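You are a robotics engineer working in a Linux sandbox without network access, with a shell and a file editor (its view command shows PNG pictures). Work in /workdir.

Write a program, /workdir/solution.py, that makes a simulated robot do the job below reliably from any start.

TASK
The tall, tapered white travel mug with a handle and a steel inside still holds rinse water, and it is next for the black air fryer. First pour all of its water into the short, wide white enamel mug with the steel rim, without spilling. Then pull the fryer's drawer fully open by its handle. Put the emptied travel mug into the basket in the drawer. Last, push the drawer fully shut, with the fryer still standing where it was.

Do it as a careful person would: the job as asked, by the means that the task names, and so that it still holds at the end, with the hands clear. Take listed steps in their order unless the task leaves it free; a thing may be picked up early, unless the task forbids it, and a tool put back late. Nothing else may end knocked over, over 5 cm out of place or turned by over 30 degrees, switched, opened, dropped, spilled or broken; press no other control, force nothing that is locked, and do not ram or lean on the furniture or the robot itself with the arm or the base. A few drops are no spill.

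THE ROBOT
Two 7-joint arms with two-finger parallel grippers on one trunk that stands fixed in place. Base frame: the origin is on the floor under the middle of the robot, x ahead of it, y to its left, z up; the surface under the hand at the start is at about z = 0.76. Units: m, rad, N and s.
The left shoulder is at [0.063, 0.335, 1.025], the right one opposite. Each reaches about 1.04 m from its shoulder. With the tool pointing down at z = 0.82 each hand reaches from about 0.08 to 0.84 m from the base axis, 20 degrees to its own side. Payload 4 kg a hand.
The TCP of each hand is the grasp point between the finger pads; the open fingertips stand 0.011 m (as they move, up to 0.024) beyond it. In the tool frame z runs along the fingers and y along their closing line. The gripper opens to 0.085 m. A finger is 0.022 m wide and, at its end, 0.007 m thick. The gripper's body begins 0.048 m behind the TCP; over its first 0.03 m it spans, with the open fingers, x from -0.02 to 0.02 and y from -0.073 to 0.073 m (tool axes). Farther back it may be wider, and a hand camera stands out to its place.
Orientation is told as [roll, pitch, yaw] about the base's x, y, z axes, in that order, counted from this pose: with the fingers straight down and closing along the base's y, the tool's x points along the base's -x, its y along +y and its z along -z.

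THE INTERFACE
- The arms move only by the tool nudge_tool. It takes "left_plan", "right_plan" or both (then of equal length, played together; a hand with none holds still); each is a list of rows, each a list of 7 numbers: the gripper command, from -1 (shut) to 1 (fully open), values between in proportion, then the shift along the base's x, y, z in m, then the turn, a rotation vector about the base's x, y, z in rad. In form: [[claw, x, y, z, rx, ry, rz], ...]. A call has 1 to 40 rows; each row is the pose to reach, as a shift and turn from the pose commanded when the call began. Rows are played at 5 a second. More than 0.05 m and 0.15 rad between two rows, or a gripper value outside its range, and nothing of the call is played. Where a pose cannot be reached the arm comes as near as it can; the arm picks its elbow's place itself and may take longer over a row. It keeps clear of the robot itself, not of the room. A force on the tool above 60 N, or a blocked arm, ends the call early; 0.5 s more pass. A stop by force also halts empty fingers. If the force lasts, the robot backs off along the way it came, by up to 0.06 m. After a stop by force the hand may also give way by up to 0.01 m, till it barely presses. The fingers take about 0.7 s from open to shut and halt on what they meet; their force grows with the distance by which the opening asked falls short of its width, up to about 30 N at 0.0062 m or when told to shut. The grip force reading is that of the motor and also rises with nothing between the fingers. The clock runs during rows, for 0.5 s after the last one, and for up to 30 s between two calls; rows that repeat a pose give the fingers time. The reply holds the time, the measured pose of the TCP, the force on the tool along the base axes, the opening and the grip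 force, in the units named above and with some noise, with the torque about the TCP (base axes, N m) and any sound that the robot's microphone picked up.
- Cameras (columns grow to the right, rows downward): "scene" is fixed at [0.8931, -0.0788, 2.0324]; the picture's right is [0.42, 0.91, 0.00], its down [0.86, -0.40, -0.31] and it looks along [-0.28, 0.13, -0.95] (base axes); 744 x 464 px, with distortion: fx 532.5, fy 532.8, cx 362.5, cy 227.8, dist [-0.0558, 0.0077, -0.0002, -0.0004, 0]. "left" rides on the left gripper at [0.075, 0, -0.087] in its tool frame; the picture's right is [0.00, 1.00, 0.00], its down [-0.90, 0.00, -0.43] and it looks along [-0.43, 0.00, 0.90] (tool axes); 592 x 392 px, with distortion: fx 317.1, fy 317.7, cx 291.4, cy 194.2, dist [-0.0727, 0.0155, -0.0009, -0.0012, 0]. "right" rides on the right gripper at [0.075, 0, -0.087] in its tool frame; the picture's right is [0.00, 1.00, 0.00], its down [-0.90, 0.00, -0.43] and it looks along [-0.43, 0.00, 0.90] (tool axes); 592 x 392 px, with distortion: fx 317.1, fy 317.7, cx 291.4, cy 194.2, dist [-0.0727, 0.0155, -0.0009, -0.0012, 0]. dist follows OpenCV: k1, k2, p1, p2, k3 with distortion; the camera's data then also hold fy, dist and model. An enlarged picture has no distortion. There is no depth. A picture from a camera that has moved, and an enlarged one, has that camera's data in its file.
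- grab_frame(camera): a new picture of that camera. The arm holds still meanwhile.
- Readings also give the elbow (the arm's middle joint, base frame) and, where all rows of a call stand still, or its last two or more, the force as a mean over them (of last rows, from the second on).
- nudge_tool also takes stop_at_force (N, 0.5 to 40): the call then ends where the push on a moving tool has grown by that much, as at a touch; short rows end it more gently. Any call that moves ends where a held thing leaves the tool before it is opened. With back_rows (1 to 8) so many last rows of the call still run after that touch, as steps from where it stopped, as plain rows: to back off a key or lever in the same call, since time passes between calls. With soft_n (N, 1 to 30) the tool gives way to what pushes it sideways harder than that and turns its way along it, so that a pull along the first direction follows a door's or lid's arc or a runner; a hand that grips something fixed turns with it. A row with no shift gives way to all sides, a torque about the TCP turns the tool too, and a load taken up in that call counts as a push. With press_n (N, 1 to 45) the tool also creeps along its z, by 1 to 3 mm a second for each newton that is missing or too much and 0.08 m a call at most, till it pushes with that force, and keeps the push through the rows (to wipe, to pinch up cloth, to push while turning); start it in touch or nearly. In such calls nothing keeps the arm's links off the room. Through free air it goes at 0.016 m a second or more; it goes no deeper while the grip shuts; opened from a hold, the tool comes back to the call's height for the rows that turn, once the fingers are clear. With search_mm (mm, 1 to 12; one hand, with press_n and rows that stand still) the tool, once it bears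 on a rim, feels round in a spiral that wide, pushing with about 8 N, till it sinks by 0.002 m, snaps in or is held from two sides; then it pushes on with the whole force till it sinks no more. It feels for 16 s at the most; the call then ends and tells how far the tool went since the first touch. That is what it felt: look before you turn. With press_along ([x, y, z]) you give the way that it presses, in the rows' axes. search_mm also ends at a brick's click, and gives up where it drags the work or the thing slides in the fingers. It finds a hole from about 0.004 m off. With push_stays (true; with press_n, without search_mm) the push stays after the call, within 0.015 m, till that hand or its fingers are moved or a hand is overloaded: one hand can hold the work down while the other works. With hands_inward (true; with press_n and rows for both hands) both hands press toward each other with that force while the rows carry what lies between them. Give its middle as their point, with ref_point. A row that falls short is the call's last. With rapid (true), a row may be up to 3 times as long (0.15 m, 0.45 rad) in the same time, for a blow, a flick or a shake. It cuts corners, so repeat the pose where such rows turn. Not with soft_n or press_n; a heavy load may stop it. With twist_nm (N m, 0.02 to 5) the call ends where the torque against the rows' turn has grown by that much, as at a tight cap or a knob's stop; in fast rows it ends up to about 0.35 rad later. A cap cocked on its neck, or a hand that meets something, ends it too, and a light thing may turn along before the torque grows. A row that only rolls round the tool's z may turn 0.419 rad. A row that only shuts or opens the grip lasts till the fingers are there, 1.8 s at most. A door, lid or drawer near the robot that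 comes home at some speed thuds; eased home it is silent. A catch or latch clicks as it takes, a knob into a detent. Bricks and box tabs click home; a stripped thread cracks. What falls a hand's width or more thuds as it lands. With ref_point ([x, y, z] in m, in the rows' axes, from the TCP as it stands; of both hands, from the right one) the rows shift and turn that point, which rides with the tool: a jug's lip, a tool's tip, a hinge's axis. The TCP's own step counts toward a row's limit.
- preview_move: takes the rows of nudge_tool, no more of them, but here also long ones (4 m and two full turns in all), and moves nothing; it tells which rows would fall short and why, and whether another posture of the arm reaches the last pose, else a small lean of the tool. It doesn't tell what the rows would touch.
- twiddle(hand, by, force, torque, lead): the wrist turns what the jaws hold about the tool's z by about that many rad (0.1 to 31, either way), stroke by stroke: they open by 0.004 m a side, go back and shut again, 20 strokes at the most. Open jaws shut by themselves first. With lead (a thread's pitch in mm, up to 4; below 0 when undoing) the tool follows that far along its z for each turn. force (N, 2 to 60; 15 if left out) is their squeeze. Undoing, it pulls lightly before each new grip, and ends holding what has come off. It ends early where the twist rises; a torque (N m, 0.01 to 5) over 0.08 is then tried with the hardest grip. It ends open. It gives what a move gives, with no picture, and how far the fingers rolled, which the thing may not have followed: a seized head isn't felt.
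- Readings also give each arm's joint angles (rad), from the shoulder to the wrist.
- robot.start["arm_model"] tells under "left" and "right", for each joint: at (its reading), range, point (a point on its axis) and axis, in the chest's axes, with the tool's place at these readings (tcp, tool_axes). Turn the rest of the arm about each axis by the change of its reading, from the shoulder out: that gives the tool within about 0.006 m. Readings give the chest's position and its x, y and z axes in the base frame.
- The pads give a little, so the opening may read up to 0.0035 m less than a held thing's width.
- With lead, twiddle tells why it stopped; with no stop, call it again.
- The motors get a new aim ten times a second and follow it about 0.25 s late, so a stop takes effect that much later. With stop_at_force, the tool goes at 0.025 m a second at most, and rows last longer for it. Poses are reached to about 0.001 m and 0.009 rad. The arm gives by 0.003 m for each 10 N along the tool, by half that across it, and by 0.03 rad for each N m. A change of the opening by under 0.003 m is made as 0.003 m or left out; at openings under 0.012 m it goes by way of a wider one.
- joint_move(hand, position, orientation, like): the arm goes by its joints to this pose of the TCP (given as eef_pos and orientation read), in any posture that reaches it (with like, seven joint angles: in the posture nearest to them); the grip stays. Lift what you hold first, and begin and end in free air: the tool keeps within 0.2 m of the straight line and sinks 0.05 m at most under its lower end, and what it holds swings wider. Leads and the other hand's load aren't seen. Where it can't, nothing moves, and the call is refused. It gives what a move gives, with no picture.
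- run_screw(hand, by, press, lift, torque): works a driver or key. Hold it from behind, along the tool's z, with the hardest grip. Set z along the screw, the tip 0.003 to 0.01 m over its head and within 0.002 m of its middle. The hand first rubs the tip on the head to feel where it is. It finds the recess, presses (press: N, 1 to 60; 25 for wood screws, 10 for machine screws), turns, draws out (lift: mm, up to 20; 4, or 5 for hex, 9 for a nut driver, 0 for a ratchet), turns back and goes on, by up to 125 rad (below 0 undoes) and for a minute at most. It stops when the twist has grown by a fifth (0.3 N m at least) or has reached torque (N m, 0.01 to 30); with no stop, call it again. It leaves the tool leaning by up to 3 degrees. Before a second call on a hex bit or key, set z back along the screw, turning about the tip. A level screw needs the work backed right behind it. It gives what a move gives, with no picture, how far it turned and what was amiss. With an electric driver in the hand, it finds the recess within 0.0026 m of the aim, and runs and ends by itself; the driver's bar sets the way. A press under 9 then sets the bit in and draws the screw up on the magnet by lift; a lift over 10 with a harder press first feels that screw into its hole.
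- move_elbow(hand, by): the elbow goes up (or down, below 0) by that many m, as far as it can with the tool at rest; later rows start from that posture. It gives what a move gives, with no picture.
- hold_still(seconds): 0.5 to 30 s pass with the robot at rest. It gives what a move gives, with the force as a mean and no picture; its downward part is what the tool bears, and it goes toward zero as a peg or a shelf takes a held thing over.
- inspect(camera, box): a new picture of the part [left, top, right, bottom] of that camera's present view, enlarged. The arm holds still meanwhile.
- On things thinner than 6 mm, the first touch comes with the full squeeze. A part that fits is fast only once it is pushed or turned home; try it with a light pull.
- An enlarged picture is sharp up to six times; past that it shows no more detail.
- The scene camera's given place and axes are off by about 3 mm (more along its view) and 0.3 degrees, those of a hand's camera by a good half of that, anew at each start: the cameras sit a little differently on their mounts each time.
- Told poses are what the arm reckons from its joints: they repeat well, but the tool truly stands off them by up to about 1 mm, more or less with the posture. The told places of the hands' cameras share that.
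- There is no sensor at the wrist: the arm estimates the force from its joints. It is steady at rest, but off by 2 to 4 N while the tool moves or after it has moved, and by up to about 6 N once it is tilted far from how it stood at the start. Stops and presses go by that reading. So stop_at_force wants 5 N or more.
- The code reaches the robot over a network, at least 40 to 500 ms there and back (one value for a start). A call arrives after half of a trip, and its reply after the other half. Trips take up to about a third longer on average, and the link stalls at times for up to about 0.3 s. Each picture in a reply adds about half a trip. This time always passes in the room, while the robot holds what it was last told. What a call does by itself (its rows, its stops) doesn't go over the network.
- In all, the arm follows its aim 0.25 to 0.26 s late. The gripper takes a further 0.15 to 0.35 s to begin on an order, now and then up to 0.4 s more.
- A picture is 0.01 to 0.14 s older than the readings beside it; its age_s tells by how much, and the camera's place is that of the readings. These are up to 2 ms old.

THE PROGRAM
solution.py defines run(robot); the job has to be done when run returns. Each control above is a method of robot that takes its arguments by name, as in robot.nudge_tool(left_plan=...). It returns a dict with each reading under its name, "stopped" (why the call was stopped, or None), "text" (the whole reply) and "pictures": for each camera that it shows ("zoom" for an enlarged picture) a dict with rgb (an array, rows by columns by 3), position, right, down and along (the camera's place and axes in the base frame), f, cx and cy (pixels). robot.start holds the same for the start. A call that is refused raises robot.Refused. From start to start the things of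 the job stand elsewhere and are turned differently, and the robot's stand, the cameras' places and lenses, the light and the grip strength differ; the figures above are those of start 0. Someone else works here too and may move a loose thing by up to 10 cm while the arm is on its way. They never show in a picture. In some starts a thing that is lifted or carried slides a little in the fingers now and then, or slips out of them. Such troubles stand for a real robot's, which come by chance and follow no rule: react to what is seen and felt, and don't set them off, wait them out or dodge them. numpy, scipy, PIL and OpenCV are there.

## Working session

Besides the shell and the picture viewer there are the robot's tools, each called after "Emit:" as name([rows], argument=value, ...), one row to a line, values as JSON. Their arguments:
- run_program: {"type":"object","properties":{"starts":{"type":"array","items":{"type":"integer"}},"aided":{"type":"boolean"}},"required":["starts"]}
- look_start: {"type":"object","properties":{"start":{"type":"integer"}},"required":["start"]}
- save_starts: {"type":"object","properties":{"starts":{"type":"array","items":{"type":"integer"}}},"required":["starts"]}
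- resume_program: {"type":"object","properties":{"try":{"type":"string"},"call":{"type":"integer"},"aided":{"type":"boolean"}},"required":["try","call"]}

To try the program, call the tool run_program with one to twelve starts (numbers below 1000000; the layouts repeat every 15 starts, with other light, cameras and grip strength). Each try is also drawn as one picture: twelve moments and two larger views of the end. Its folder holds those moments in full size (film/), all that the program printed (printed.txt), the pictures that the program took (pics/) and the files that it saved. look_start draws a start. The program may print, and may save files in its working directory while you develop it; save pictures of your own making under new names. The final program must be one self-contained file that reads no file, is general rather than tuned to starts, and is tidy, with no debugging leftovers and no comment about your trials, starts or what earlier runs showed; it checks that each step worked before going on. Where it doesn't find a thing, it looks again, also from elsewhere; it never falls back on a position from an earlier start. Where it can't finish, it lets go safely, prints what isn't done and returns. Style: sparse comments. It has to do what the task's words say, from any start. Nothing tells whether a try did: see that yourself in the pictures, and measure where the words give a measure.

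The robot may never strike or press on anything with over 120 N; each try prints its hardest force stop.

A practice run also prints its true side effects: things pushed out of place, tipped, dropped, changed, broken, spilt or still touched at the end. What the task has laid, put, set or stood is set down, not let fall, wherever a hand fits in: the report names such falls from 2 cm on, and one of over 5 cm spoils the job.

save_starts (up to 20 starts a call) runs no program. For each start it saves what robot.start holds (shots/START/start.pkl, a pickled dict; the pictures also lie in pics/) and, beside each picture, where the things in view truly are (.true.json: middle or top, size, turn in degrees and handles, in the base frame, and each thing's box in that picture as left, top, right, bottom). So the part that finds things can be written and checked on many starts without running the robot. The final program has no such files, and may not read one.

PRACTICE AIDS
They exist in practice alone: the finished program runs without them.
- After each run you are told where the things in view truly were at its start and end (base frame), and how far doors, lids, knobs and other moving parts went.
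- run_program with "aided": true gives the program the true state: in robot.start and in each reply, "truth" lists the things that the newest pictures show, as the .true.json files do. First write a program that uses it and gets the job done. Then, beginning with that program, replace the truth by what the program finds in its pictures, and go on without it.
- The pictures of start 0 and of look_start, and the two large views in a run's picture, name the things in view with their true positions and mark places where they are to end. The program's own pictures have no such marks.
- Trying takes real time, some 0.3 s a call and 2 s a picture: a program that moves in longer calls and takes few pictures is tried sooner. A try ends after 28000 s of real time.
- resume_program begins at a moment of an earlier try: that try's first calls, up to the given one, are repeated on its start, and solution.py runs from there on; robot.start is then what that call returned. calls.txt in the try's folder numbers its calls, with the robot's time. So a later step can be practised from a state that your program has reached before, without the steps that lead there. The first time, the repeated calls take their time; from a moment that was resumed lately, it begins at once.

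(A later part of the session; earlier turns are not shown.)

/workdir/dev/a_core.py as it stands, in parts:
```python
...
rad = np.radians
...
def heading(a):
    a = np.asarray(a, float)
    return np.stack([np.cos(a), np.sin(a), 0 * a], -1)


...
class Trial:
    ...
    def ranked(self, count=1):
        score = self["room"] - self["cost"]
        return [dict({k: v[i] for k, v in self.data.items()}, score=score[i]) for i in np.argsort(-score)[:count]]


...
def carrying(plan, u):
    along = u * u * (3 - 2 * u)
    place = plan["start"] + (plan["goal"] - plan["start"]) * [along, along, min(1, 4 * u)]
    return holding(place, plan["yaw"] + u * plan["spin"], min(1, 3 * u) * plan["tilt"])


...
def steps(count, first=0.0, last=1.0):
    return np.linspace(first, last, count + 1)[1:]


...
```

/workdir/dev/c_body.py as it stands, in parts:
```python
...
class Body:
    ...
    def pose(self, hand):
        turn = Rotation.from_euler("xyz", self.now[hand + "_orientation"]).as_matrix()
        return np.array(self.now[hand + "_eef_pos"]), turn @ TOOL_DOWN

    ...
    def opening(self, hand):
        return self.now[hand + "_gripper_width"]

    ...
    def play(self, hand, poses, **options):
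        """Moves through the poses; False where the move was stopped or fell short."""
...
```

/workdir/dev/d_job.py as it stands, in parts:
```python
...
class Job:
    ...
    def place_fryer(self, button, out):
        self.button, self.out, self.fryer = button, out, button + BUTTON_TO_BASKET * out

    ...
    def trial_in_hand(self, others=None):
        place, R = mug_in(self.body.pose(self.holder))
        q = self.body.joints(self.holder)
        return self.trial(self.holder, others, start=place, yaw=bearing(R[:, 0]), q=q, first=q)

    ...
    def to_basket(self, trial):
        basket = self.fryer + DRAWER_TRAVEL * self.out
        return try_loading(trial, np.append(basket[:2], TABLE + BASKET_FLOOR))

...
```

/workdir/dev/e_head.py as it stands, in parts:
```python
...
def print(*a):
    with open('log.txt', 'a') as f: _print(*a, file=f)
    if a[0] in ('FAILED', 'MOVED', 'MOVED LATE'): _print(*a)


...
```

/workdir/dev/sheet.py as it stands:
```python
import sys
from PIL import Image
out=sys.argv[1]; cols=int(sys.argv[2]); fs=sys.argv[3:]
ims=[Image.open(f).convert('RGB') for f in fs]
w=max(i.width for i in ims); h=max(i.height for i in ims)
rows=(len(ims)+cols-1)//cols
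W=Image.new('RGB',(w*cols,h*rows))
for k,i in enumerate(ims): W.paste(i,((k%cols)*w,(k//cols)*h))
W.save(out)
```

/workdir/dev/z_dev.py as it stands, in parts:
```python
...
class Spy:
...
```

View /workdir/runs/018_start8/film.png

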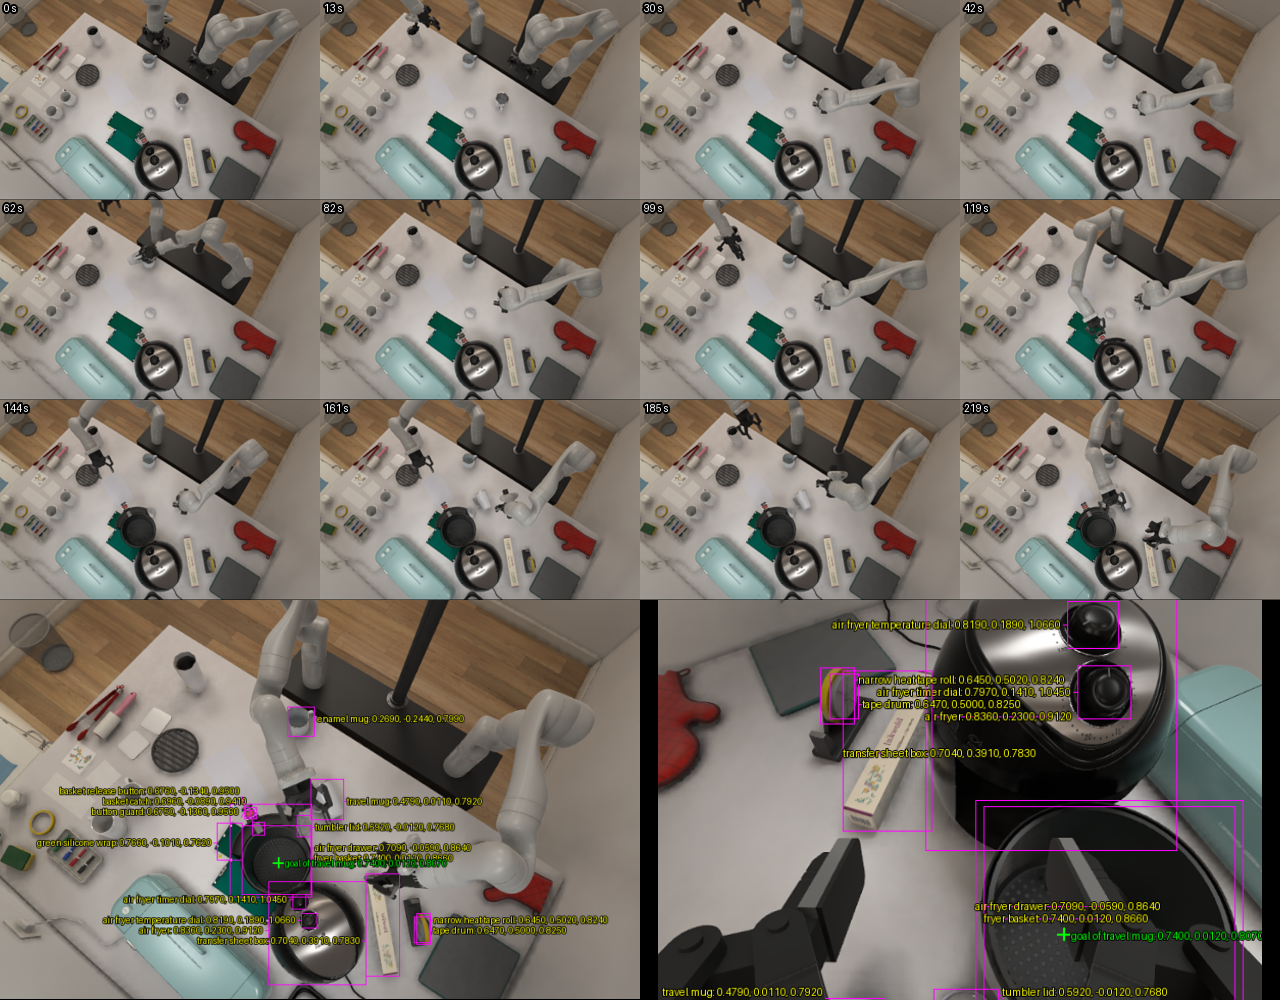

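```bash
cd /workdir && sed -n '/> load/,$p' runs/018_start10/log.txt | cut -c1-250 | head -44; echo ------; sed -n '/> pour/,$p' runs/018_start11/log.txt | cut -c1-220 | head -50; grep -n "left the tool" -r runs/*/log.txt | cut -c1-200
```

```text
> load
> fetch
< plan {room=1.000 cost=0.044 stand=0.000 yaw=0.995 hover=0.180 swivel=0 flip=0.000 aim=-6 turns=0.000 tilt=0.349 spin=-63 score=0.956} 0.0s
< plan {room=1.000 cost=0.007 stand=0.000 yaw=0.995 hover=0.180 swivel=0 flip=0.000 aim=47 turns=0.000 tilt=0.349 spin=-10 score=0.993} 0.0s
< plan {room=1.000 cost=0.007 stand=0.000 yaw=0.995 hover=0.180 swivel=0 flip=0.000 aim=47 turns=0.000 tilt=0.349 spin=-10 score=0.993} 0.0s
> watch left
< plan {room=0.600 cost=0.530 around=300 slant=15 away=0.500 roll=180 swivel=40 flip=1.000 score=0.070} 0.0s
< route len 1.18 direct 1.18 0.1s
  # 81 150.6 joint left [0.5075, 0.3577, 1.0852] F [-0.5, -1.9, 0.1] w 0.0403  
  # 82 152.8 joint left [0.414, 0.5619, 1.1439] F [-0.5, -1.0, -0.5] w 0.0403  
< watch True 0.2s
  # 83 154.2 nudge right [0.5884, -0.3356, 1.0271] F [-2.4, 1.9, -1.2] w 0.0401  
< route len 2.67 direct 2.67 0.1s
  # 84 156.1 joint right [0.7206, -0.3037, 1.0665] F [-2.6, 2.3, -2.7] w 0.0401  
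  # 85 158.6 joint right [0.8144, -0.272, 1.1197] F [-4.5, 2.4, -2.8] w 0.0401  
  # 86 160.3 joint right [0.868, -0.24, 1.1584] F [-3.5, 1.6, -2.3] w 0.0401  
  # 87 162.0 joint right [0.8803, -0.2008, 1.1649] F [-4.2, 3.1, -2.3] w 0.0401  
  # 88 163.8 joint right [0.8517, -0.1401, 1.1364] F [-3.6, 2.4, -2.6] w 0.0401  
  # 89 165.6 joint right [0.7765, -0.055, 1.0873] F [-1.7, 0.9, -2.1] w 0.0401  
  # 90 167.3 joint right [0.6493, 0.0446, 1.0419] F [-1.2, 0.5, -1.2] w 0.0401  
  # 91 169.1 joint right [0.4774, 0.1305, 1.0266] F [0.6, 0.8, -1.4] w 0.0401  
> come_down right
  # 92 grab right ((t [0.5105, 0.1787, 0.884] 0.995 0) (e [0.2863, -0.1355, 0.838] -0.175 0))
  # 93 insp right 
< fit {place=[0.5106, 0.1769, 0.884] beyond=-0.004 share=0.967 shine=0.444} 0.0s
< handle 0.995 0.84/0.12 0.0s
  # 94 174.4 nudge right [0.48, 0.1288, 0.9167] F [-0.4, 0.2, -0.6] w 0.0401  
  # 95 grab right ((t [0.5105, 0.1787, 0.884] 0.995 0) (e [0.2863, -0.1355, 0.838] -0.175 0))
  # 96 insp right 
< fit {place=[0.5105, 0.1766, 0.884] beyond=-0.003 share=0.958 shine=0.585} 0.0s
< handle 0.977 0.84/0.13 0.0s
  # 97 178.1 nudge right [0.4795, 0.1283, 0.847] F [1.5, 0.4, 0.5] w 0.0401  
  # 98 grab right ((t [0.5105, 0.1787, 0.884] 0.995 0) (e [0.2863, -0.1355, 0.838] -0.175 0))
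< fit {place=[0.5103, 0.1758, 0.8842] beyond=-0.002 share=0.658 shine=0.557} 0.0s
< come_down True 0.3s
> hook right
  # 99 179.6 nudge right [0.4796, 0.1285, 0.8476] F [0.8, 0.6, -0.4] w 0.0125  
< hook True 0.0s
  # 100 181.7 nudge right [0.4799, 0.1285, 0.8621] F [0.7, 0.2, -1.4] w 0.0132  
  # 101 grab right ((t [0.5118, 0.1765, 0.898] 0.977 2) (e [0.2863, -0.1355, 0.838] -0.175 0))
< fit {place=[0.5121, 0.1724, 0.8989] beyond=-0.002 share=0.650 shine=0.611} 0.0s
< tint 0.009 0.0s
  # 102 184.1 nudge right [0.48, 0.1284, 0.9485] F [0.5, 1.5, -0.8] w 0.0 stopped in row 8 (right hand): the held thing left the tool; the commanded pose is now the measured one ['stopped in row 8 (right hand): the held thing left the tool; the comma
< fetch True 0.8s
------
> pour
> fetch
< plan {room=0.724 cost=0.186 stand=0.000 yaw=-2.217 hover=0.180 swivel=0 flip=0.000 aim=340 turns=0.000 tilt=0.000 spin=107 lip=0 drift=40 score=0.538} 0.0s
< plan {room=0.724 cost=0.186 stand=0.000 yaw=-2.217 hover=0.180 swivel=0 flip=0.000 aim=340 turns=0.000 tilt=0.000 spin=107 lip=0 drift=40 score=0.538} 0.0s
> watch right
< plan {room=0.600 cost=0.698 around=100 slant=57 away=0.500 roll=60 swivel=0 flip=0.000 score=-0.098} 0.0s
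< route len 1.57 direct 1.57 0.1s
  # 7 5.3 joint right [0.3609, -0.2842, 1.078] F [1.7, -0.2, -1.1] w 0.0851  
  # 8 8.1 joint right [0.3384, -0.3932, 1.0375] F [2.1, -0.3, -0.7] w 0.0851  
< watch True 0.2s
  # 9 9.5 nudge left [0.3392, 0.1626, 1.2209] F [0.9, 1.5, -0.9] w 0.0396  
< route len 0.69 direct 0.69 0.1s
  # 10 11.2 joint left [0.35, 0.2046, 1.1219] F [0.2, -1.2, -1.5] w 0.0396  
  # 11 12.9 joint left [0.3256, 0.2511, 1.0263] F [1.2, 1.6, 0.9] w 0.0396  
> come_down left
  # 12 grab left ((t [0.2945, 0.206, 0.884] -2.217 0) (e [0.3108, -0.0565, 0.838] -1.937 0))
  # 13 insp left 
< fit {place=[0.2927, 0.2017, 0.884] beyond=-0.007 share=1.000 shine=0.533} 0.0s
< handle -2.217 0.83/0.15 0.0s
  # 14 18.4 nudge left [0.3269, 0.247, 0.9175] F [-0.5, 1.0, 0.7] w 0.0396  
  # 15 grab left ((t [0.2945, 0.206, 0.884] -2.217 0) (e [0.3108, -0.0565, 0.838] -1.937 0))
  # 16 insp left 
< fit {place=[0.2932, 0.202, 0.884] beyond=-0.006 share=1.000 shine=0.573} 0.0s
< handle -2.217 0.70/0.14 0.0s
  # 17 20.8 nudge left [0.3277, 0.2473, 0.9043] F [1.0, 1.2, 0.6] w 0.0396 stopped in row 5 (left hand): the force on the tool changed by as much as was asked; the commanded pose now lies on the row's line, as far along 
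< come_down False 0.3s
  # 18 21.7 nudge left [0.3276, 0.2473, 0.9043] F [0.9, 1.0, 0.0] w 0.0396  
  # 19 24.1 nudge left [0.3277, 0.2469, 1.0267] F [0.1, -0.2, -1.6] w 0.0396  
  # 20 grab left ((t [0.2945, 0.206, 0.884] -2.217 0) (e [0.3108, -0.0565, 0.838] -1.937 0))
  # 21 insp left 
< fit {place=[0.2929, 0.2017, 0.884] beyond=-0.006 share=0.992 shine=0.516} 0.0s
< handle -2.234 0.69/0.16 0.0s
< fetch False 1.1s
> fetch
< plan {room=0.700 cost=0.186 stand=0.000 yaw=-2.217 hover=0.180 swivel=0 flip=0.000 aim=340 turns=0.000 tilt=0.000 spin=107 lip=0 drift=40 score=0.515} 0.0s
< plan {room=0.020 cost=0.484 stand=0.000 yaw=-2.217 hover=0.120 swivel=20 flip=1.000 aim=240 turns=0.000 tilt=0.000 spin=7 lip=30 drift=0 score=-0.465} 0.0s
< plan {room=0.700 cost=0.186 stand=0.000 yaw=-2.217 hover=0.180 swivel=0 flip=0.000 aim=340 turns=0.000 tilt=0.000 spin=107 lip=0 drift=40 score=0.515} 0.0s
> watch right
< plan {room=0.600 cost=0.478 around=100 slant=57 away=0.500 roll=60 swivel=0 flip=0.000 score=0.122} 0.0s
< watch True 0.2s
  # 22 26.1 nudge left [0.3276, 0.2469, 1.0263] F [0.2, -0.2, -1.5] w 0.0396  
> come_down left
  # 23 grab left ((t [0.2945, 0.206, 0.884] -2.217 0) (e [0.3108, -0.0565, 0.838] -1.937 0))
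  # 24 insp left 
< fit {place=[0.2928, 0.2017, 0.884] beyond=-0.007 share=1.000 shine=0.509} 0.0s
< handle -2.234 0.70/0.15 0.0s
  # 25 31.5 nudge left [0.3257, 0.2475, 0.9173] F [-0.5, 1.5, -1.7] w 0.0396  
  # 26 grab left ((t [0.2945, 0.206, 0.884] -2.217 0) (e [0.3108, -0.0565, 0.838] -1.937 0))
  # 27 insp left 
< fit {place=[0.2931, 0.202, 0.884] beyond=-0.006 share=1.000 shine=0.563} 0.0s
runs/012_start12/log.txt:21:  # 25 40.8 nudge right [0.4168, -0.1148, 0.9551] F [-0.1, -2.1, -0.8] w 0.0 22.2 stopped in row 3 (right hand): the held thing left the tool; the commanded pose is now the
runs/012_start3/log.txt:18:  # 22 37.2 nudge right [0.4679, 0.1366, 0.9578] F [1.1, -1.4, -1.0] w 0.0 24.4 stopped in row 7 (right hand): the held thing left the tool; the commanded pose is now the me
runs/012_start5/log.txt:80:  # 89 129.8 nudge left [0.4516, -0.0259, 1.0743] F [0.9, -1.0, 2.4] w 0.0 16.6 stopped in row 9 (left hand): the held thing left the tool; the commanded pose is now the mea
runs/012_start8/log.txt:18:  # 22 26.0 nudge left [0.4627, 0.1494, 0.9453] F [0.5, 0.3, 0.0] w 0.0 24.8 stopped in row 6 (left hand): the held thing left the tool; the commanded pose is now the measur
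runs/018_start10/log.txt:186:  # 102 184.1 nudge right [0.48, 0.1284, 0.9485] F [0.5, 1.5, -0.8] w 0.0 stopped in row 8 (right hand): the held thing left the tool; the commanded pose is now the measur
runs/018_start8/log.txt:173:  # 89 159.1 nudge left [0.4826, 0.1567, 1.026] F [-0.7, 0.6, -1.0] w 0.0 stopped in row 5 (left hand): the held thing left the tool; the commanded pose is now the measured
```

```bash
cd /workdir && ls runs; for s in 12 3 8; do echo == $s; sed -n 12,20p runs/012_start$s/log.txt | cut -c1-260; done; echo == 5; sed -n 72,82p runs/012_start5/log.txt | cut -c1-260; tail -3 runs/018_start10/log.txt | cut -c1-200; ls runs/018_start10/pics | head -80 | tr '\n' ' '
```

```text
002_start0
003_start0
004_start0
005_start0
006_start0
007_start0
008_start0
009_start0
010_start12
011_start0
012_start1
012_start10
012_start11
012_start12
012_start2
012_start3
012_start4
012_start5
012_start6
012_start7
012_start8
012_start9
013_start12
013_start3
013_start8
014_start1
015_start10
015_start12
015_start3
015_start5
015_start8
016_start0
017_start1
017_start2
017_start3
017_start4
017_start5
017_start6
017_start7
018_start10
018_start11
018_start8
018_start9
== 12
TRUE 16 right [('mug', [0.404, -0.025, 0.822], 110.0, 0), ('cup', [0.403, -0.224, 0.799], 160.0), ('drawer', 0.0, [0.756, 0.098, 0.901])]
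  # 17 32.0 nudge right [0.3892, 0.0153, 0.8614] F [0.3, -0.6, 0.0] w 0.0552 0.1  
  # 18 33.6 nudge right [0.3892, 0.0154, 0.8609] F [0.2, 0.2, -1.0] w 0.016 26.5  
TRUE 19 right [('mug', [0.404, -0.026, 0.822], 110.0, 0), ('cup', [0.403, -0.224, 0.799], 160.0), ('drawer', 0.0, [0.756, 0.098, 0.901])]
  # 20 35.5 nudge right [0.3895, 0.0157, 0.8818] F [0.2, -0.6, -5.9] w 0.016 26.6  
TRUE 21 right [('mug', [0.404, -0.025, 0.843], 110.0, 0), ('cup', [0.403, -0.224, 0.799], 160.0), ('drawer', 0.0, [0.756, 0.098, 0.901])]
  # 22 37.8 nudge right [0.3897, 0.0161, 0.962] F [-1.3, 0.0, -6.1] w 0.016 26.5  
TRUE 23 right [('mug', [0.404, -0.023, 0.919], 110.0, 4), ('cup', [0.403, -0.224, 0.799], 160.0), ('drawer', 0.0, [0.756, 0.098, 0.901])]
  # 24 39.5 nudge right [0.4021, -0.0493, 0.958] F [0.3, -0.7, -5.0] w 0.016 26.4  
== 3
TRUE 16 right [('mug', [0.469, 0.184, 0.822], -92.0, 0), ('cup', [0.243, -0.128, 0.799], 101.0), ('drawer', 0.0, [0.756, 0.048, 0.901])]
  # 17 29.2 nudge right [0.4674, 0.1368, 0.8572] F [1.7, -1.4, 0.4] w 0.0552 0.0  
  # 18 31.2 nudge right [0.4674, 0.1366, 0.8573] F [1.2, -2.0, 1.1] w 0.0159 33.8  
TRUE 19 right [('mug', [0.469, 0.184, 0.822], -92.0, 0), ('cup', [0.243, -0.128, 0.799], 101.0), ('drawer', 0.0, [0.756, 0.048, 0.901])]
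  # 20 33.9 nudge right [0.4675, 0.1368, 0.8764] F [1.4, -2.0, -3.3] w 0.0159 34.0  
TRUE 21 right [('mug', [0.47, 0.185, 0.841], -92.0, 0), ('cup', [0.243, -0.128, 0.799], 101.0), ('drawer', 0.0, [0.756, 0.048, 0.901])]
  # 22 37.2 nudge right [0.4679, 0.1366, 0.9578] F [1.1, -1.4, -1.0] w 0.0 24.4 stopped in row 7 (right hand): the held thing left the tool; the commanded pose is now the measured one ['stopped in row 7 (right hand): the held thing left the tool; the commanded
FAILED lift2
TRUE 23 left [('mug', [0.601, 0.178, 0.811], 64.0, 82), ('cup', [0.243, -0.128, 0.799], 101.0), ('drawer', 0.0, [0.756, 0.048, 0.901])]
== 8
TRUE 16 left [('mug', [0.423, 0.128, 0.822], 28.0, 0), ('cup', [0.269, -0.244, 0.799], 153.0), ('drawer', 0.0, [0.756, 0.048, 0.901])]
  # 17 19.8 nudge left [0.4627, 0.1493, 0.8581] F [-0.8, 0.3, 0.0] w 0.0551 0.0  
  # 18 21.9 nudge left [0.463, 0.1492, 0.8582] F [0.0, 0.9, 0.3] w 0.016 34.7  
TRUE 19 left [('mug', [0.423, 0.128, 0.822], 28.0, 0), ('cup', [0.269, -0.244, 0.799], 153.0), ('drawer', 0.0, [0.756, 0.048, 0.901])]
  # 20 23.8 nudge left [0.4629, 0.1492, 0.8783] F [-0.8, -0.5, -3.0] w 0.016 34.5  
TRUE 21 left [('mug', [0.423, 0.128, 0.842], 28.0, 0), ('cup', [0.269, -0.244, 0.799], 153.0), ('drawer', 0.0, [0.756, 0.048, 0.901])]
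  # 22 26.0 nudge left [0.4627, 0.1494, 0.9453] F [0.5, 0.3, 0.0] w 0.0 24.8 stopped in row 6 (left hand): the held thing left the tool; the commanded pose is now the measured one ['stopped in row 6 (left hand): the held thing left the tool; the commanded pose
FAILED lift2
TRUE 23 left [('mug', [0.48, 0.186, 0.806], 12.0, 59), ('cup', [0.269, -0.244, 0.799], 153.0), ('drawer', 0.0, [0.756, 0.048, 0.901])]
== 5
TRUE 81 left [('mug', [0.321, 0.004, 0.822], -85.0, 0), ('cup', [0.415, -0.366, 0.799], -95.0), ('drawer', 0.235, [0.662, -0.168, 0.901])]
  # 82 122.3 nudge left [0.3253, -0.0385, 0.8613] F [1.3, 1.1, 0.2] w 0.0552 0.1  
  # 83 123.8 nudge left [0.3253, -0.0389, 0.8618] F [0.8, 0.8, 0.2] w 0.016 21.0  
TRUE 84 left [('mug', [0.321, 0.005, 0.822], -85.0, 0), ('cup', [0.415, -0.366, 0.799], -95.0), ('drawer', 0.235, [0.662, -0.168, 0.901])]
  # 85 125.5 nudge left [0.3257, -0.0391, 0.8816] F [0.3, 0.4, -1.1] w 0.016 20.8  
TRUE 86 left [('mug', [0.322, 0.005, 0.842], -85.0, 0), ('cup', [0.415, -0.366, 0.799], -95.0), ('drawer', 0.235, [0.662, -0.168, 0.901])]
  # 87 127.5 nudge left [0.3258, -0.039, 0.9615] F [0.7, -0.2, -0.5] w 0.016 20.8  
TRUE 88 left [('mug', [0.322, 0.005, 0.921], -85.0, 0), ('cup', [0.415, -0.366, 0.799], -95.0), ('drawer', 0.235, [0.662, -0.168, 0.901])]
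  # 89 129.8 nudge left [0.4516, -0.0259, 1.0743] F [0.9, -1.0, 2.4] w 0.0 16.6 stopped in row 9 (left hand): the held thing left the tool; the commanded pose is now the measured one ['heard: thud', 'stopped in row 9 (left hand): the held thing left the tool; 
FAILED to basket
TRUE 90 left [('mug', [0.386, -0.133, 0.831], 80.0, 133), ('cup', [0.415, -0.366, 0.799], -95.0), ('drawer', 0.235, [0.662, -0.168, 0.901])]
< load FAILED the travel mug was not found
> let_go
< let_go None 0.0s
000_left.json 000_left.png 000_right.json 000_right.png 000_scene.json 000_scene.png 001_scene.json 001_scene.png 002_left.json 002_left.png 003_zoom.json 003_zoom.png 004_left.json 004_left.png 005_zoom.json 005_zoom.png 006_zoom.json 006_zoom.png 030_left.json 030_left.png 031_zoom.json 031_zoom.png 034_left.json 034_left.png 035_zoom.json 035_zoom.png 037_left.json 037_left.png 044_left.json 044_left.png 047_left.json 047_left.png 050_left.json 050_left.png 051_right.json 051_right.png 052_zoom.json 052_zoom.png 054_right.json 054_right.png 055_zoom.json 055_zoom.png 062_left.json 062_left.png 073_left.json 073_left.png 074_zoom.json 074_zoom.png 087_right.json 087_right.png 099_right.json 099_right.png 115_right.json 115_right.png 116_zoom.json 116_zoom.png 118_right.json 118_right.png 119_zoom.json 119_zoom.png 122_right.json 122_right.png 125_right.json 125_right.png 130_right.json 130_right.png 131_zoom.json 131_zoom.png 132_zoom.json 132_zoom.png 133_zoom.json 133_zoom.png 134_left.json 134_left.png 135_zoom.json 135_zoom.png 136_right.json 136_right.png 137_zoom.json 137_zoom.png 
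```

```bash
cd /workdir && cat dev/e8.py dev/e9.py dev/e10.py; sed -n 186,192p runs/018_start10/log.txt
```

```text
def inhand(job, hand, tag):
    b = job.body; b.picture('scene')
    a = [t for t in job.robot.truth if t['name'] == 'travel mug']
    if not a:
        b.picture(hand); a = [t for t in job.robot.truth if t['name'] == 'travel mug']
    p, R = b.pose(hand)
    print('IN', tag, b.now['clock'], np.round((np.array(a[0]['centre']) - p)*1000), a[0]['yaw'], a[0]['tilt'], 'w', b.opening(hand), b.now[hand+'_gripper_force'], 'z', p[2].round(3))

def run(robot):
    job = Job(Spy(robot)); b = job.body
    job.tru('scene'); LEAN, Z = 68, 0.06
    best = []
    for hand in OTHER:
        try:
            t = job.trial(hand, True, way=job.yaw + np.pi + rad([-45, -30, -15, 0, 15, 30, 45]), swivel=SWIVELS, flip=[0, 1])
            def at(way, back, z): 
                R = leaning(way, rad(LEAN) + 0*way); return job.mug + (Z - 0.124 + z)*UP - back*heading(way), R
            t.begin(*at(t['way'], 0.08, 0.15))
            for bk, z in ((0.08, 0.07), (0.08, 0), (0, 0), (0, 0.08), (0, 0.15)): t.go(*at(t['way'], bk, z))
            cupd = np.abs(wrap(bearing(job.cup - job.mug) - t['way'] - np.pi))
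            best.append(dict(t.ranked(1.0*(cupd < 0.6))[0], hand=hand))
        except Failed: pass
    plan = max(best, key=lambda p: p['score']); hand = plan['hand']; way = plan['way']
    print('IN plan', hand, np.degrees(wrap(way)), plan['room'], np.degrees(plan['swivel']))
    o = OTHER[hand]
    b.shift(o, np.array([0, 0.25 if o == 'left' else -0.25, 0.1]))
    print('IN jump', b.jump(hand, plan['first']))
    b.line(hand, at(way, 0.08, 0)); job.tru(hand)
    print('IN approach', b.line(hand, at(way, 0, 0), 0.005, stop_at_force=8))
    inhand(job, hand, 'open'); b.picture(hand)
    b.grip(hand, 0); inhand(job, hand, 'shut'); b.picture(hand)
    for z in (0.02, 0.04, 0.06, 0.08, 0.1, 0.12):
        b.line(hand, at(way, 0, z), 0.01); inhand(job, hand, 'lift')
    for k in range(8):
        b.line(hand, at(way, 0.1*(1 - k % 2), 0.12), 0.015); inhand(job, hand, 'carry')
    b.picture(hand)
    b.line(hand, at(way, 0, 0.03), 0.015); b.shift(hand, -0.04*UP, 0.003, stop_at_force=6); b.grip(hand, 0.085); inhand(job, hand, 'down')

def run(robot):
    job = Job(Spy(robot)); b = job.body
    job.tru('scene'); hand = 'left'
    b.shift('right', np.array([0, -0.25, 0.1]))
    t = job.trial(hand, True, swivel=SWIVELS, flip=[0]); t.begin(*tool_for(upright(job.mug + 0.1*UP, job.yaw), grip_on_mug(rad(15)))); b.jump(hand, t.ranked(0.1*abs(t['swivel']))[0]['q']); b.grip(hand, 0.04)
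    for lean, r_, z_ in ((0, .055, .089), (0, .055, .086), (0, .055, .092), (0, .058, .089), (0, .053, .089), (10, .057, .089), (10, .057, .086), (10, .060, .086), (20, .060, .086), (20, .060, .082), (20, .063, .082), (30, .063, .078), (30, .063, .074), (40, .066, .072)):
        job.tru(hand)
        grip = (np.array([-r_, 0, z_ - 0.124]), leaning(0., rad(lean)))
        p, R = tool_for(upright(job.mug, job.yaw), grip); m0 = job.mug
        ok = b.line(hand, (p - 0.06*R[:, 2], R)) and b.line(hand, (p, R), 0.005, stop_at_force=8)
        b.grip(hand, 0); w = b.opening(hand); job.tru(hand); moved = dist(m0, job.mug)
        b.shift(hand, 0.02*UP, 0.005); b.picture(hand)
        a = [t for t in job.robot.truth if t['name'] == 'travel mug'][0]
        print('IN', lean, r_, z_, ok, 'w', w, b.opening(hand), 'moved', moved.round(4), 'z', a['centre'][2], 'tilt', a['tilt'])
        b.line(hand, (p, R), 0.004, stop_at_force=10)
        b.grip(hand, 0.04)
        b.line(hand, (p - 0.07*R[:, 2], R))

def inhand(job, hand, tag):
    b = job.body; b.picture(hand)
    a = [t for t in job.robot.truth if t['name'] == 'travel mug']
    if not a:
        b.picture('scene'); a = [t for t in job.robot.truth if t['name'] == 'travel mug']
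    p, R = b.pose(hand)
    if a: print('IN', tag, b.now['clock'], np.round((np.array(a[0]['centre']) - p) @ R*1000), a[0]['yaw'], a[0]['tilt'], 'w', b.opening(hand), b.now[hand+'_gripper_force'], 'z', p[2].round(3))

def run(robot):
    job = Job(Spy(robot)); b = job.body
    job.tru('scene')
    grip = (np.array([-0.057, 0, 0.087 - 0.124]), leaning(0., rad(10)))
    def at(z, side=0, tilt=0):
        R = about(UP, job.yaw) @ about([0, 1, 0], rad(tilt))
        return tool_for((home + z*UP + [0.0, side, 0], R), grip)
    best = []; home = job.mug
    for hand in OTHER:
        try:
            t = job.trial(hand, True, swivel=SWIVELS, flip=[0, 1])
            t.begin(*at(0.12))
            for a in ((0.06,), (0,), (0.06,), (0.12,), (0.12, 0.1), (0.12, 0, 15), (0.12, 0, 30), (0.12, 0, 50)): t.go(*at(*a))
            best.append(dict(t.ranked()[0], hand=hand))
        except Failed: pass
    plan = max(best, key=lambda p: p['score']); hand = plan['hand']
    o = OTHER[hand]
    b.shift(o, np.array([0, 0.25 if o == 'left' else -0.25, 0.1]))
    b.grip(hand, 0.04); b.jump(hand, plan['first'])
    for rep in range(2):
        job.tru(hand); home = job.mug
        b.line(hand, at(0.05)); b.line(hand, at(0), 0.005, stop_at_force=8)
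        b.grip(hand, 0); inhand(job, hand, 'shut')
        for z in (0.02, 0.04, 0.06, 0.12):
            b.line(hand, at(z), 0.01); inhand(job, hand, 'lift')
        for k in range(4):
            b.line(hand, at(0.12, 0.1*(1 - k % 2)), 0.015); inhand(job, hand, 'carry')
        for k in (25, 50, 0):
            b.line(hand, at(0.12, 0, k), 0.015, 0.06); inhand(job, hand, 'tilt %d' % k)
        b.line(hand, at(0.02), 0.015); b.shift(hand, -0.03*UP, 0.003, stop_at_force=6); b.grip(hand, 0.04); inhand(job, hand, 'down')
        b.shift(hand, 0.1*UP)
    p, R = b.pose(hand); b.line(hand, (p + 0.1*UP, leaning(np.pi, 0.)))
  # 102 184.1 nudge right [0.48, 0.1284, 0.9485] F [0.5, 1.5, -0.8] w 0.0 stopped in row 8 (right hand): the held thing left the tool; the commanded pose is now the measured one ['stopped in row 8 (right hand): the held thing left the tool; the commanded pose is now the measured one']
< fetch True 0.8s
  # 103 185.3 nudge right [0.4799, 0.1284, 0.9486] F [0.4, 1.6, -0.8] w 0.0401  
  # 104 187.8 nudge right [0.4797, 0.1282, 1.0257] F [-0.4, 0.4, -1.6] w 0.0401  
  # 105 grab right ((t [0.6068, 0.1474, 0.854] 2.269 82) (e [0.2863, -0.1355, 0.838] -0.175 0))
  # 106 insp right 
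< fit {place=[0.3358, 0.1406, 0.884] beyond=-0.014 share=0.275 shine=-0.183} 0.0s
```

```bash
cd /workdir && for s in 1 2 4 6 7 9 10 11; do echo == $s $(grep -c . runs/012_start$s/log.txt) $(grep FAILED runs/012_start$s/log.txt | head -2) $(tail -1 runs/012_start$s/printed.txt); done; for s in 10 12 3 5 8; do echo == 015 $s; grep -h "^IN" runs/015_start$s/*.txt | cut -c4-80 | awk '{printf "%s | ", $0} END {print ""}' | cut -c1-1500; done
```

```text
== 1 100
== 2 100
== 4 100
== 6 17 FAILED no view FAILED no view
== 7 70 FAILED the arm has no room for the motion FAILED the arm has no room for the motion
== 9 114 MOVED
== 10 100
== 11 100
== 015 10
shut 19.5 [35.  0. 31.] -63.0 0 w 0.0127 14.7 z 0.847 | lift 20.8 [34. -1. 32.] -63.0 1 w 0.0127 15.3 z 0.868 | lift 21.9 [34.  0. 31.] -63.0 1 w 0.0127 15.2 z 0.887 | lift 23.0 [34.  0. 31.] -63.0 0 w 0.0127 15.5 z 0.907 | lift 25.0 [35.  0. 31.] -63.0 1 w 0.0127 15.1 z 0.966 | carry 27.1 [35. -0. 31.] -63.0 1 w 0.0127 15.1 z 0.967 | carry 29.2 [34. -1. 31.] -63.0 1 w 0.0127 15.5 z 0.966 | carry 31.3 [34.  0. 31.] -63.0 0 w 0.0127 15.5 z 0.968 | carry 33.4 [34. -0. 32.] -63.0 1 w 0.0127 15.0 z 0.967 | tilt 25 35.8 [34. -0. 31.] -63.0 26 w 0.0127 15.2 z 0.995 | tilt 50 38.1 [34.  0. 32.] -63.0 51 w 0.0127 15.4 z 1.023 | tilt 0 41.8 [34.  1. 31.] -63.0 1 w 0.0127 15.7 z 0.968 | down 47.7 [35. -0. 32.] -63.0 0 w 0.0403 0.1 z 0.847 | shut 54.1 [35.  0. 30.] -63.0 0 w 0.0127 14.8 z 0.846 | lift 55.4 [34. -1. 30.] -63.0 0 w 0.0127 14.7 z 0.868 | lift 56.5 [34. -0. 31.] -63.0 0 w 0.0127 15.3 z 0.887 | lift 57.6 [35. -0. 31.] -63.0 1 w 0.0127 15.3 z 0.907 | lift 59.5 [34.  0. 31.] -63.0 0 w 0.0127 15.1 z 0.966 | carry 61.5 [34. -0. 31.] -63.0 0 w 0.0127 15.7 z 0.968 | carry 63.6 [33. -0. 30.] -63.0 0 w 0.0127 14.9 z 0.966 | carry 65.7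 [34. -1. 30.] -63.0 0 w 0.0127 15.5 z 0.967 | carry 67.8 [34.  0. 31.] -63.0 0 w 0.0127 14.8 z 0.967 | tilt 25 70.0 [34.  0. 30.] -63.0 24 w 0.0127 15.2 z 0.995 | tilt 50 72.3 [34.  0. 31.] -63.0 50 w 0.0127 15.0 z 1.024 | tilt 0 76.0 [34.  0. 31.] -63.0 0 w 0.0127 14.7 z 0.967 | down 82.3 [34. -1. 31.] -63.0 0 w 0.0408 0.1 z 0.846 | 
== 015 12
shut 22.8 [34.  1. 31.] 110.0 0 w 0.0128 21.4 z 0.846 | lift 24.3 [34.  1. 31.] 110.0 1 w 0.0128 21.0 z 0.868 | lift 25.6 [35.  0. 31.] 110.0 1 w 0.0128 21.3 z 0.886 | lift 27.1 [34.  0. 31.] 110.0 0 w 0.0128 20.7 z 0.907 | lift 29.2 [35.  0. 31.] 110.0 0 w 0.0128 21.0 z 0.967 | carry 31.5 [34.  0. 31.] 110.0 0 w 0.0128 21.1 z 0.966 | carry 33.8 [34.  0. 31.] 110.0 0 w 0.0128 21.2 z 0.968 | carry 36.1 [35.  0. 31.] 110.0 0 w 0.0128 21.5 z 0.966 | carry 38.4 [34.  0. 31.] 110.0 0 w 0.0128 20.8 z 0.968 | tilt 25 41.0 [35.  0. 31.] 110.0 25 w 0.0128 21.1 z 0.994 | tilt 50 43.5 [34.  0. 30.] 110.0 50 w 0.0128 21.4 z 1.024 | tilt 0 47.4 [35.  0. 30.] 110.0 0 w 0.0128 21.2 z 0.967 | down 53.8 [35.  1. 31.] 109.0 0 w 0.0403 0.0 z 0.846 | shut 60.9 [35.  0. 32.] 109.0 0 w 0.0128 21.6 z 0.848 | lift 62.2 [35. -0. 32.] 109.0 0 w 0.0128 21.1 z 0.867 | lift 63.5 [35. -1. 33.] 109.0 0 w 0.0128 20.8 z 0.887 | lift 64.8 [35.  0. 33.] 109.0 0 w 0.0128 20.6 z 0.907 | lift 67.1 [35.  0. 33.] 109.0 0 w 0.0128 20.8 z 0.967 | carry 69.4 [35. -1. 31.] 109.0 0 w 0.0128 21.9 z 0.966 | carry 71.8 [35.  0. 32.] 109.0 0 w 0.0128 21.0 z 0.968 | carry 74.1 [35.  1. 32.] 109.0 0 w 0.0128 21.1 z 0.966 | carry 76.4 [34.  1. 32.] 109.0 0 w 0.0128 21.5 z 0.969 | tilt 25 78.9 [35.  0. 32.] 109.0 25 w 0.0128 21.1 z 0.994 | tilt 50 81.5 [35. -0. 32.] 109.0 50 w 0.0128 20.5 z 1.023 | tilt 0 85.4 [35.  0. 32.] 109.0 0 w 0.0128 20.9 z 0.967 | down 91.6 [34. -0. 32.] 110.0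 0 w 0.0403 0.0 z 0.848 | 
== 015 3
shut 27.2 [35. -0. 32.] -92.0 1 w 0.0128 28.2 z 0.847 | lift 29.4 [35.  0. 32.] -92.0 1 w 0.0128 28.1 z 0.867 | lift 31.6 [35. -1. 32.] -92.0 1 w 0.0128 28.4 z 0.887 | lift 33.7 [36. -0. 32.] -92.0 1 w 0.0128 27.5 z 0.906 | lift 37.0 [35. -0. 32.] -92.0 1 w 0.0128 28.0 z 0.967 | carry 40.1 [35. -1. 32.] -92.0 1 w 0.0128 28.3 z 0.967 | carry 43.3 [36. -0. 32.] -92.0 1 w 0.0128 28.4 z 0.967 | carry 46.7 [35. -1. 32.] -92.0 1 w 0.0128 27.9 z 0.967 | carry 49.7 [36. -1. 31.] -92.0 1 w 0.0128 28.5 z 0.966 | tilt 25 53.0 [36. -1. 31.] -92.0 24 w 0.0128 27.8 z 0.995 | tilt 50 56.4 [35. -1. 30.] -92.0 49 w 0.0128 28.2 z 1.024 | tilt 0 61.1 [36.  0. 32.] -92.0 1 w 0.0128 27.9 z 0.967 | down 69.0 [35.  0. 32.] -92.0 0 w 0.0404 0.1 z 0.847 | shut 78.3 [35.  0. 32.] -92.0 1 w 0.0128 28.0 z 0.847 | lift 80.5 [35.  0. 32.] -92.0 1 w 0.0128 28.3 z 0.867 | lift 82.6 [36. -0. 31.] -92.0 1 w 0.0128 27.9 z 0.887 | lift 84.9 [35. -0. 32.] -92.0 1 w 0.0128 28.1 z 0.907 | lift 87.9 [36. -1. 32.] -92.0 1 w 0.0128 28.1 z 0.967 | carry 91.2 [36. -0. 32.] -92.0 1 w 0.0128 28.2 z 0.967 | carry 94.3 [36. -1. 32.] -92.0 1 w 0.0128 27.8 z 0.966 | carry 97.5 [36. -1. 32.] -92.0 1 w 0.0128 27.7 z 0.968 | carry 100.5 [36. -0. 32.] -92.0 1 w 0.0128 28.4 z 0.967 | tilt 25 104.0 [35. -0. 32.] -92.0 24 w 0.0128 28.0 z 0.994 | tilt 50 107.3 [35. -0. 31.] -92.0 49 w 0.0128 28.0 z 1.025 | tilt 0 112.1 [35. -1. 32.] -92.0 1 w 0.0128 28.1 z 0.967 | down 120.0 [36. -1. 32.] -92.0 0 w 0.0404 0.0 z 0.847 | 
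== 015 5
shut 20.9 [34.  0. 32.] -86.0 0 w 0.0128 14.8 z 0.847 | lift 22.0 [34. -0. 32.] -85.0 0 w 0.0128 14.9 z 0.867 | lift 23.2 [35.  0. 32.] -85.0 0 w 0.0128 15.3 z 0.887 | lift 24.3 [34.  0. 32.] -86.0 0 w 0.0128 14.9 z 0.908 | lift 26.1 [34.  1. 32.] -85.0 0 w 0.0128 15.0 z 0.967 | carry 28.2 [34.  1. 32.] -86.0 0 w 0.0128 15.6 z 0.967 | carry 30.2 [34.  0. 32.] -85.0 1 w 0.0128 15.5 z 0.967 | carry 32.3 [34. -0. 32.] -85.0 0 w 0.0128 15.1 z 0.967 | carry 34.4 [34.  0. 31.] -85.0 0 w 0.0128 14.9 z 0.966 | tilt 25 36.8 [34. -0. 31.] -85.0 25 w 0.0128 15.4 z 0.995 | tilt 50 39.1 [34.  1. 31.] -86.0 51 w 0.0128 15.3 z 1.025 | tilt 0 42.7 [34.  0. 33.] -85.0 1 w 0.0128 15.6 z 0.966 | down 48.4 [35.  1. 32.] -85.0 0 w 0.0404 0.1 z 0.847 | shut 54.7 [34. -0. 32.] -85.0 0 w 0.0128 14.9 z 0.847 | lift 55.7 [35. -0. 32.] -85.0 1 w 0.0128 15.1 z 0.867 | lift 56.8 [35.  0. 32.] -85.0 1 w 0.0128 15.5 z 0.887 | lift 57.8 [34.  0. 32.] -85.0 1 w 0.0128 15.4 z 0.908 | lift 59.7 [34.  0. 31.] -85.0 0 w 0.0128 15.2 z 0.966 | carry 61.7 [34.  0. 32.] -85.0 0 w 0.0128 15.2 z 0.968 | carry 63.8 [34. -1. 32.] -85.0 1 w 0.0128 15.5 z 0.966 | carry 65.8 [34. -0. 32.] -85.0 1 w 0.0128 14.9 z 0.968 | carry 67.9 [34.  0. 32.] -85.0 1 w 0.0128 15.1 z 0.966 | tilt 25 70.2 [34.  0. 32.] -85.0 25 w 0.0128 14.9 z 0.995 | tilt 50 72.5 [34. -0. 32.] -85.0 51 w 0.0128 14.4 z 1.023 | tilt 0 76.1 [34.  1. 32.] -85.0 1 w 0.0128 14.9 z 0.968 | down 82.0 [34. -0. 32.] -85.0 0 w 0.0404 0.0 z 0.848 | 
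== 015 8
shut 14.3 [34. -1. 31.] 28.0 0 w 0.0129 28.8 z 0.847 | lift 15.8 [34. -1. 32.] 28.0 0 w 0.0129 29.5 z 0.868 | lift 17.2 [34. -0. 32.] 28.0 0 w 0.0129 28.8 z 0.887 | lift 18.6 [34. -1. 31.] 28.0 0 w 0.0129 29.6 z 0.907 | lift 21.1 [34.  0. 31.] 28.0 0 w 0.0129 28.9 z 0.967 | carry 23.4 [34. -0. 31.] 28.0 0 w 0.0129 28.7 z 0.967 | carry 25.7 [34. -0. 32.] 28.0 0 w 0.0129 29.1 z 0.967 | carry 28.1 [34. -0. 32.] 28.0 0 w 0.0129 29.1 z 0.967 | carry 30.4 [34. -1. 31.] 28.0 0 w 0.0129 29.1 z 0.967 | tilt 25 32.9 [34. -1. 31.] 28.0 25 w 0.0129 29.3 z 0.995 | tilt 50 35.4 [33. -1. 30.] 28.0 50 w 0.0129 28.6 z 1.024 | tilt 0 39.3 [34. -1. 31.] 28.0 0 w 0.0129 29.2 z 0.967 | down 45.9 [34. -1. 31.] 28.0 0 w 0.0405 0.1 z 0.847 | shut 53.0 [33. -1. 32.] 28.0 0 w 0.0129 29.8 z 0.848 | lift 54.4 [33. -1. 32.] 28.0 1 w 0.0129 29.7 z 0.867 | lift 55.9 [33.  0. 32.] 28.0 0 w 0.0129 29.8 z 0.888 | lift 57.2 [34. -0. 32.] 28.0 0 w 0.0129 29.7 z 0.907 | lift 59.5 [33.  0. 32.] 28.0 0 w 0.0129 29.9 z 0.967 | carry 61.8 [34. -0. 32.] 28.0 0 w 0.0129 29.4 z 0.967 | carry 64.4 [34. -1. 31.] 28.0 0 w 0.0129 29.4 z 0.967 | carry 66.7 [34. -1. 32.] 28.0 0 w 0.0129 29.8 z 0.966 | carry 69.0 [33. -0. 32.] 28.0 0 w 0.0129 29.4 z 0.968 | tilt 25 71.6 [34. -1. 33.] 28.0 25 w 0.0129 29.7 z 0.995 | tilt 50 74.1 [33.  0. 32.] 28.0 50 w 0.0129 29.4 z 1.023 | tilt 0 78.0 [33. -1. 32.] 28.0 1 w 0.0129 29.9 z 0.967 | down 84.4 [34. -0. 32.] 28.0 0 w 0.0405 0.0 z 0.848 | 
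```

```bash
cd /workdir && python3 dev/sheet.py /tmp/s.png 2 runs/018_start10/pics/122_right.png runs/018_start10/pics/125_right.png runs/018_start10/pics/044_left.png runs/018_start10/pics/130_right.png
```

```text
(no output)
```

View /tmp/s.png

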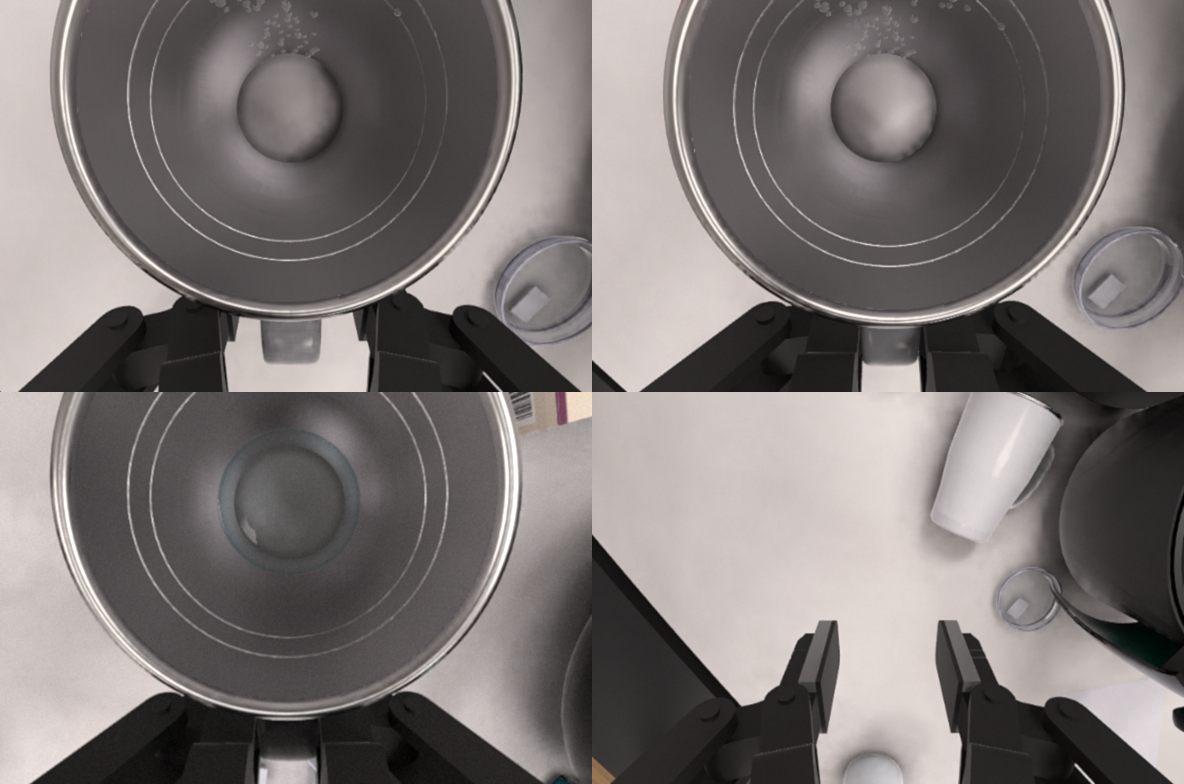

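```bash
cd /workdir && sed -n 84,92p runs/018_start8/calls.txt | cut -c1-200; cat > dev/e11.py <<'EOF'

def run(robot):
    job = Job(Spy(robot)); b = job.body; hand = 'left'; job.holder = hand; b.claw[hand] = -1.0
    job.place_fryer(np.array([0.771, 0.081, 0.953]), heading(rad(-113.8)))
    plan = job.to_basket(job.trial_in_hand()).ranked()[0]
    def show():
        r = robot.grab_frame(camera=hand); p, R = b.pose(hand)
        a = [t for t in r['truth'] if t['name'] == 'travel mug']
        print(b.now['clock'], p.round(3), b.opening(hand), b.now[hand + '_gripper_force'], b.now['stopped'], *([np.round((np.array(a[0]['centre']) - p) @ R * 1000), a[0]['tilt']] if a else []))
    show()
    for u in steps(23):
        ok = b.play(hand, [carrying(plan, u)]); show()
        if not ok: break
EOF
cat dev/a_core.py dev/b_see.py dev/c_body.py dev/d_job.py dev/z_dev.py dev/e11.py > solution.py
```

```text
84 153.2 s nudge_tool
85 154.7 s nudge_tool
86 154.9 s grab_frame
87 157.3 s nudge_tool
88 157.5 s grab_frame
89 159.1 s nudge_tool
90 160.7 s nudge_tool
91 161.6 s nudge_tool
92 161.8 s grab_frame
```

Emit:
resume_program(try="018_start8", call=87, aided=true)

```text
start 8: the program ran to its end; ended at 160 s after 5 calls; force stops 0; side effects: none; picture: runs/019_start8/film.png
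truly, at the start (base frame, m): travel mug middle [0.423, 0.128, 0.822], turned 28.0 degrees; enamel mug middle [0.269, -0.244, 0.799], turned 153.0 degrees; air fryer drawer middle [0.803, 0.156, 0.864], slid to 0.0 (shut 0.0, open 0.235)
truly, at the end (base frame, m): travel mug middle [0.4, 0.082, 0.815], turned -22.0 degrees; enamel mug middle [0.269, -0.244, 0.799], turned 153.0 degrees; air fryer drawer middle [0.709, -0.059, 0.864], slid to 0.235 (shut 0.0, open 0.235); air fryer basket top [0.74, 0.012, 0.807], turned -114.0 degrees; button guard middle [0.675, -0.136, 0.956], slid to 0.0 (shut 0.0, open 0.022); basket release button middle [0.676, -0.134, 0.95], slid to -0.0 (shut 0.0, open 0.005); butcher paper sheet middle [0.59, -0.316, 0.76], its own corners [[0.572, -0.167, 0.76], [0.47, -0.407, 0.761], [0.608, -0.465, 0.761], [0.71, -0.226, 0.76]], 100% lying open; basket catch middle [0.696, -0.089, 0.941], slid to -0.0 (shut 0.0, open 0.012); tumbler lid middle [0.592, -0.012, 0.768], turned -70.0 degrees; fryer basket middle [0.74, 0.012, 0.866], turned -114.0 degrees; air fryer timer dial middle [0.797, 0.141, 1.045], turned to 0.0 degrees (shut 0.0, open 300.0); green silicone wrap hook bar middle [0.775, -0.216, 0.764], turned 95.0 degrees; trivet middle [0.63, -0.57, 0.769], turned -85.0 degrees; air fryer temperature dial middle [0.819, 0.189, 1.066], turned to 0.0 degrees (shut 0.0, open 240.0); air fryer middle [0.836, 0.23, 0.912], turned -114.0 degrees; transfer sheet box middle [0.704, 0.391, 0.783], turned 43.0 degrees
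truly, parts that move: air fryer drawer slides from 0 (shut) to 235 (open) mm: 0 at the start, 0 to 235 on the way, 235 at the end; air fryer timer dial turns from 0 (shut) to 300 (open) degrees: 0 at the start, 0 to 0 on the way, 0 at the end; button guard slides from 0 (shut) to 22 (open) mm: 0 at the start, 0 to 0 on the way, 0 at the end; basket release button slides from 0 (shut) to 5 (open) mm: -0 at the start, -0 to -0 on the way, -0 at the end; air fryer temperature dial turns from 0 (shut) to 240 (open) degrees: 0 at the start, 0 to 0 on the way, 0 at the end; green silicone wrap hasp turns from 0 (shut) to -80 (open) degrees: 128 at the start, 128 to 128 on the way, 128 at the end; tape drum turns from 0 (shut) to 360 (open) degrees: -0 at the start, -0 to -0 on the way, -0 at the end; teal silicone wrap hasp turns from 0 (shut) to -80 (open) degrees: 124 at the start, 124 to 124 on the way, 124 at the end
157.3 [0.46  0.149 0.947] 0.0129 29.2 None [33. -1. 31.] 0
158.4 [0.461 0.153 0.965] 0.0129 29.6 None [33. -0. 31.] 3
159.9 [0.464 0.156 0.984] 0.0 28.4 stopped in row 1 (left hand): the held thing left the tool; the commanded pose is now the measured one [ 53. -12. 188.] 86
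```

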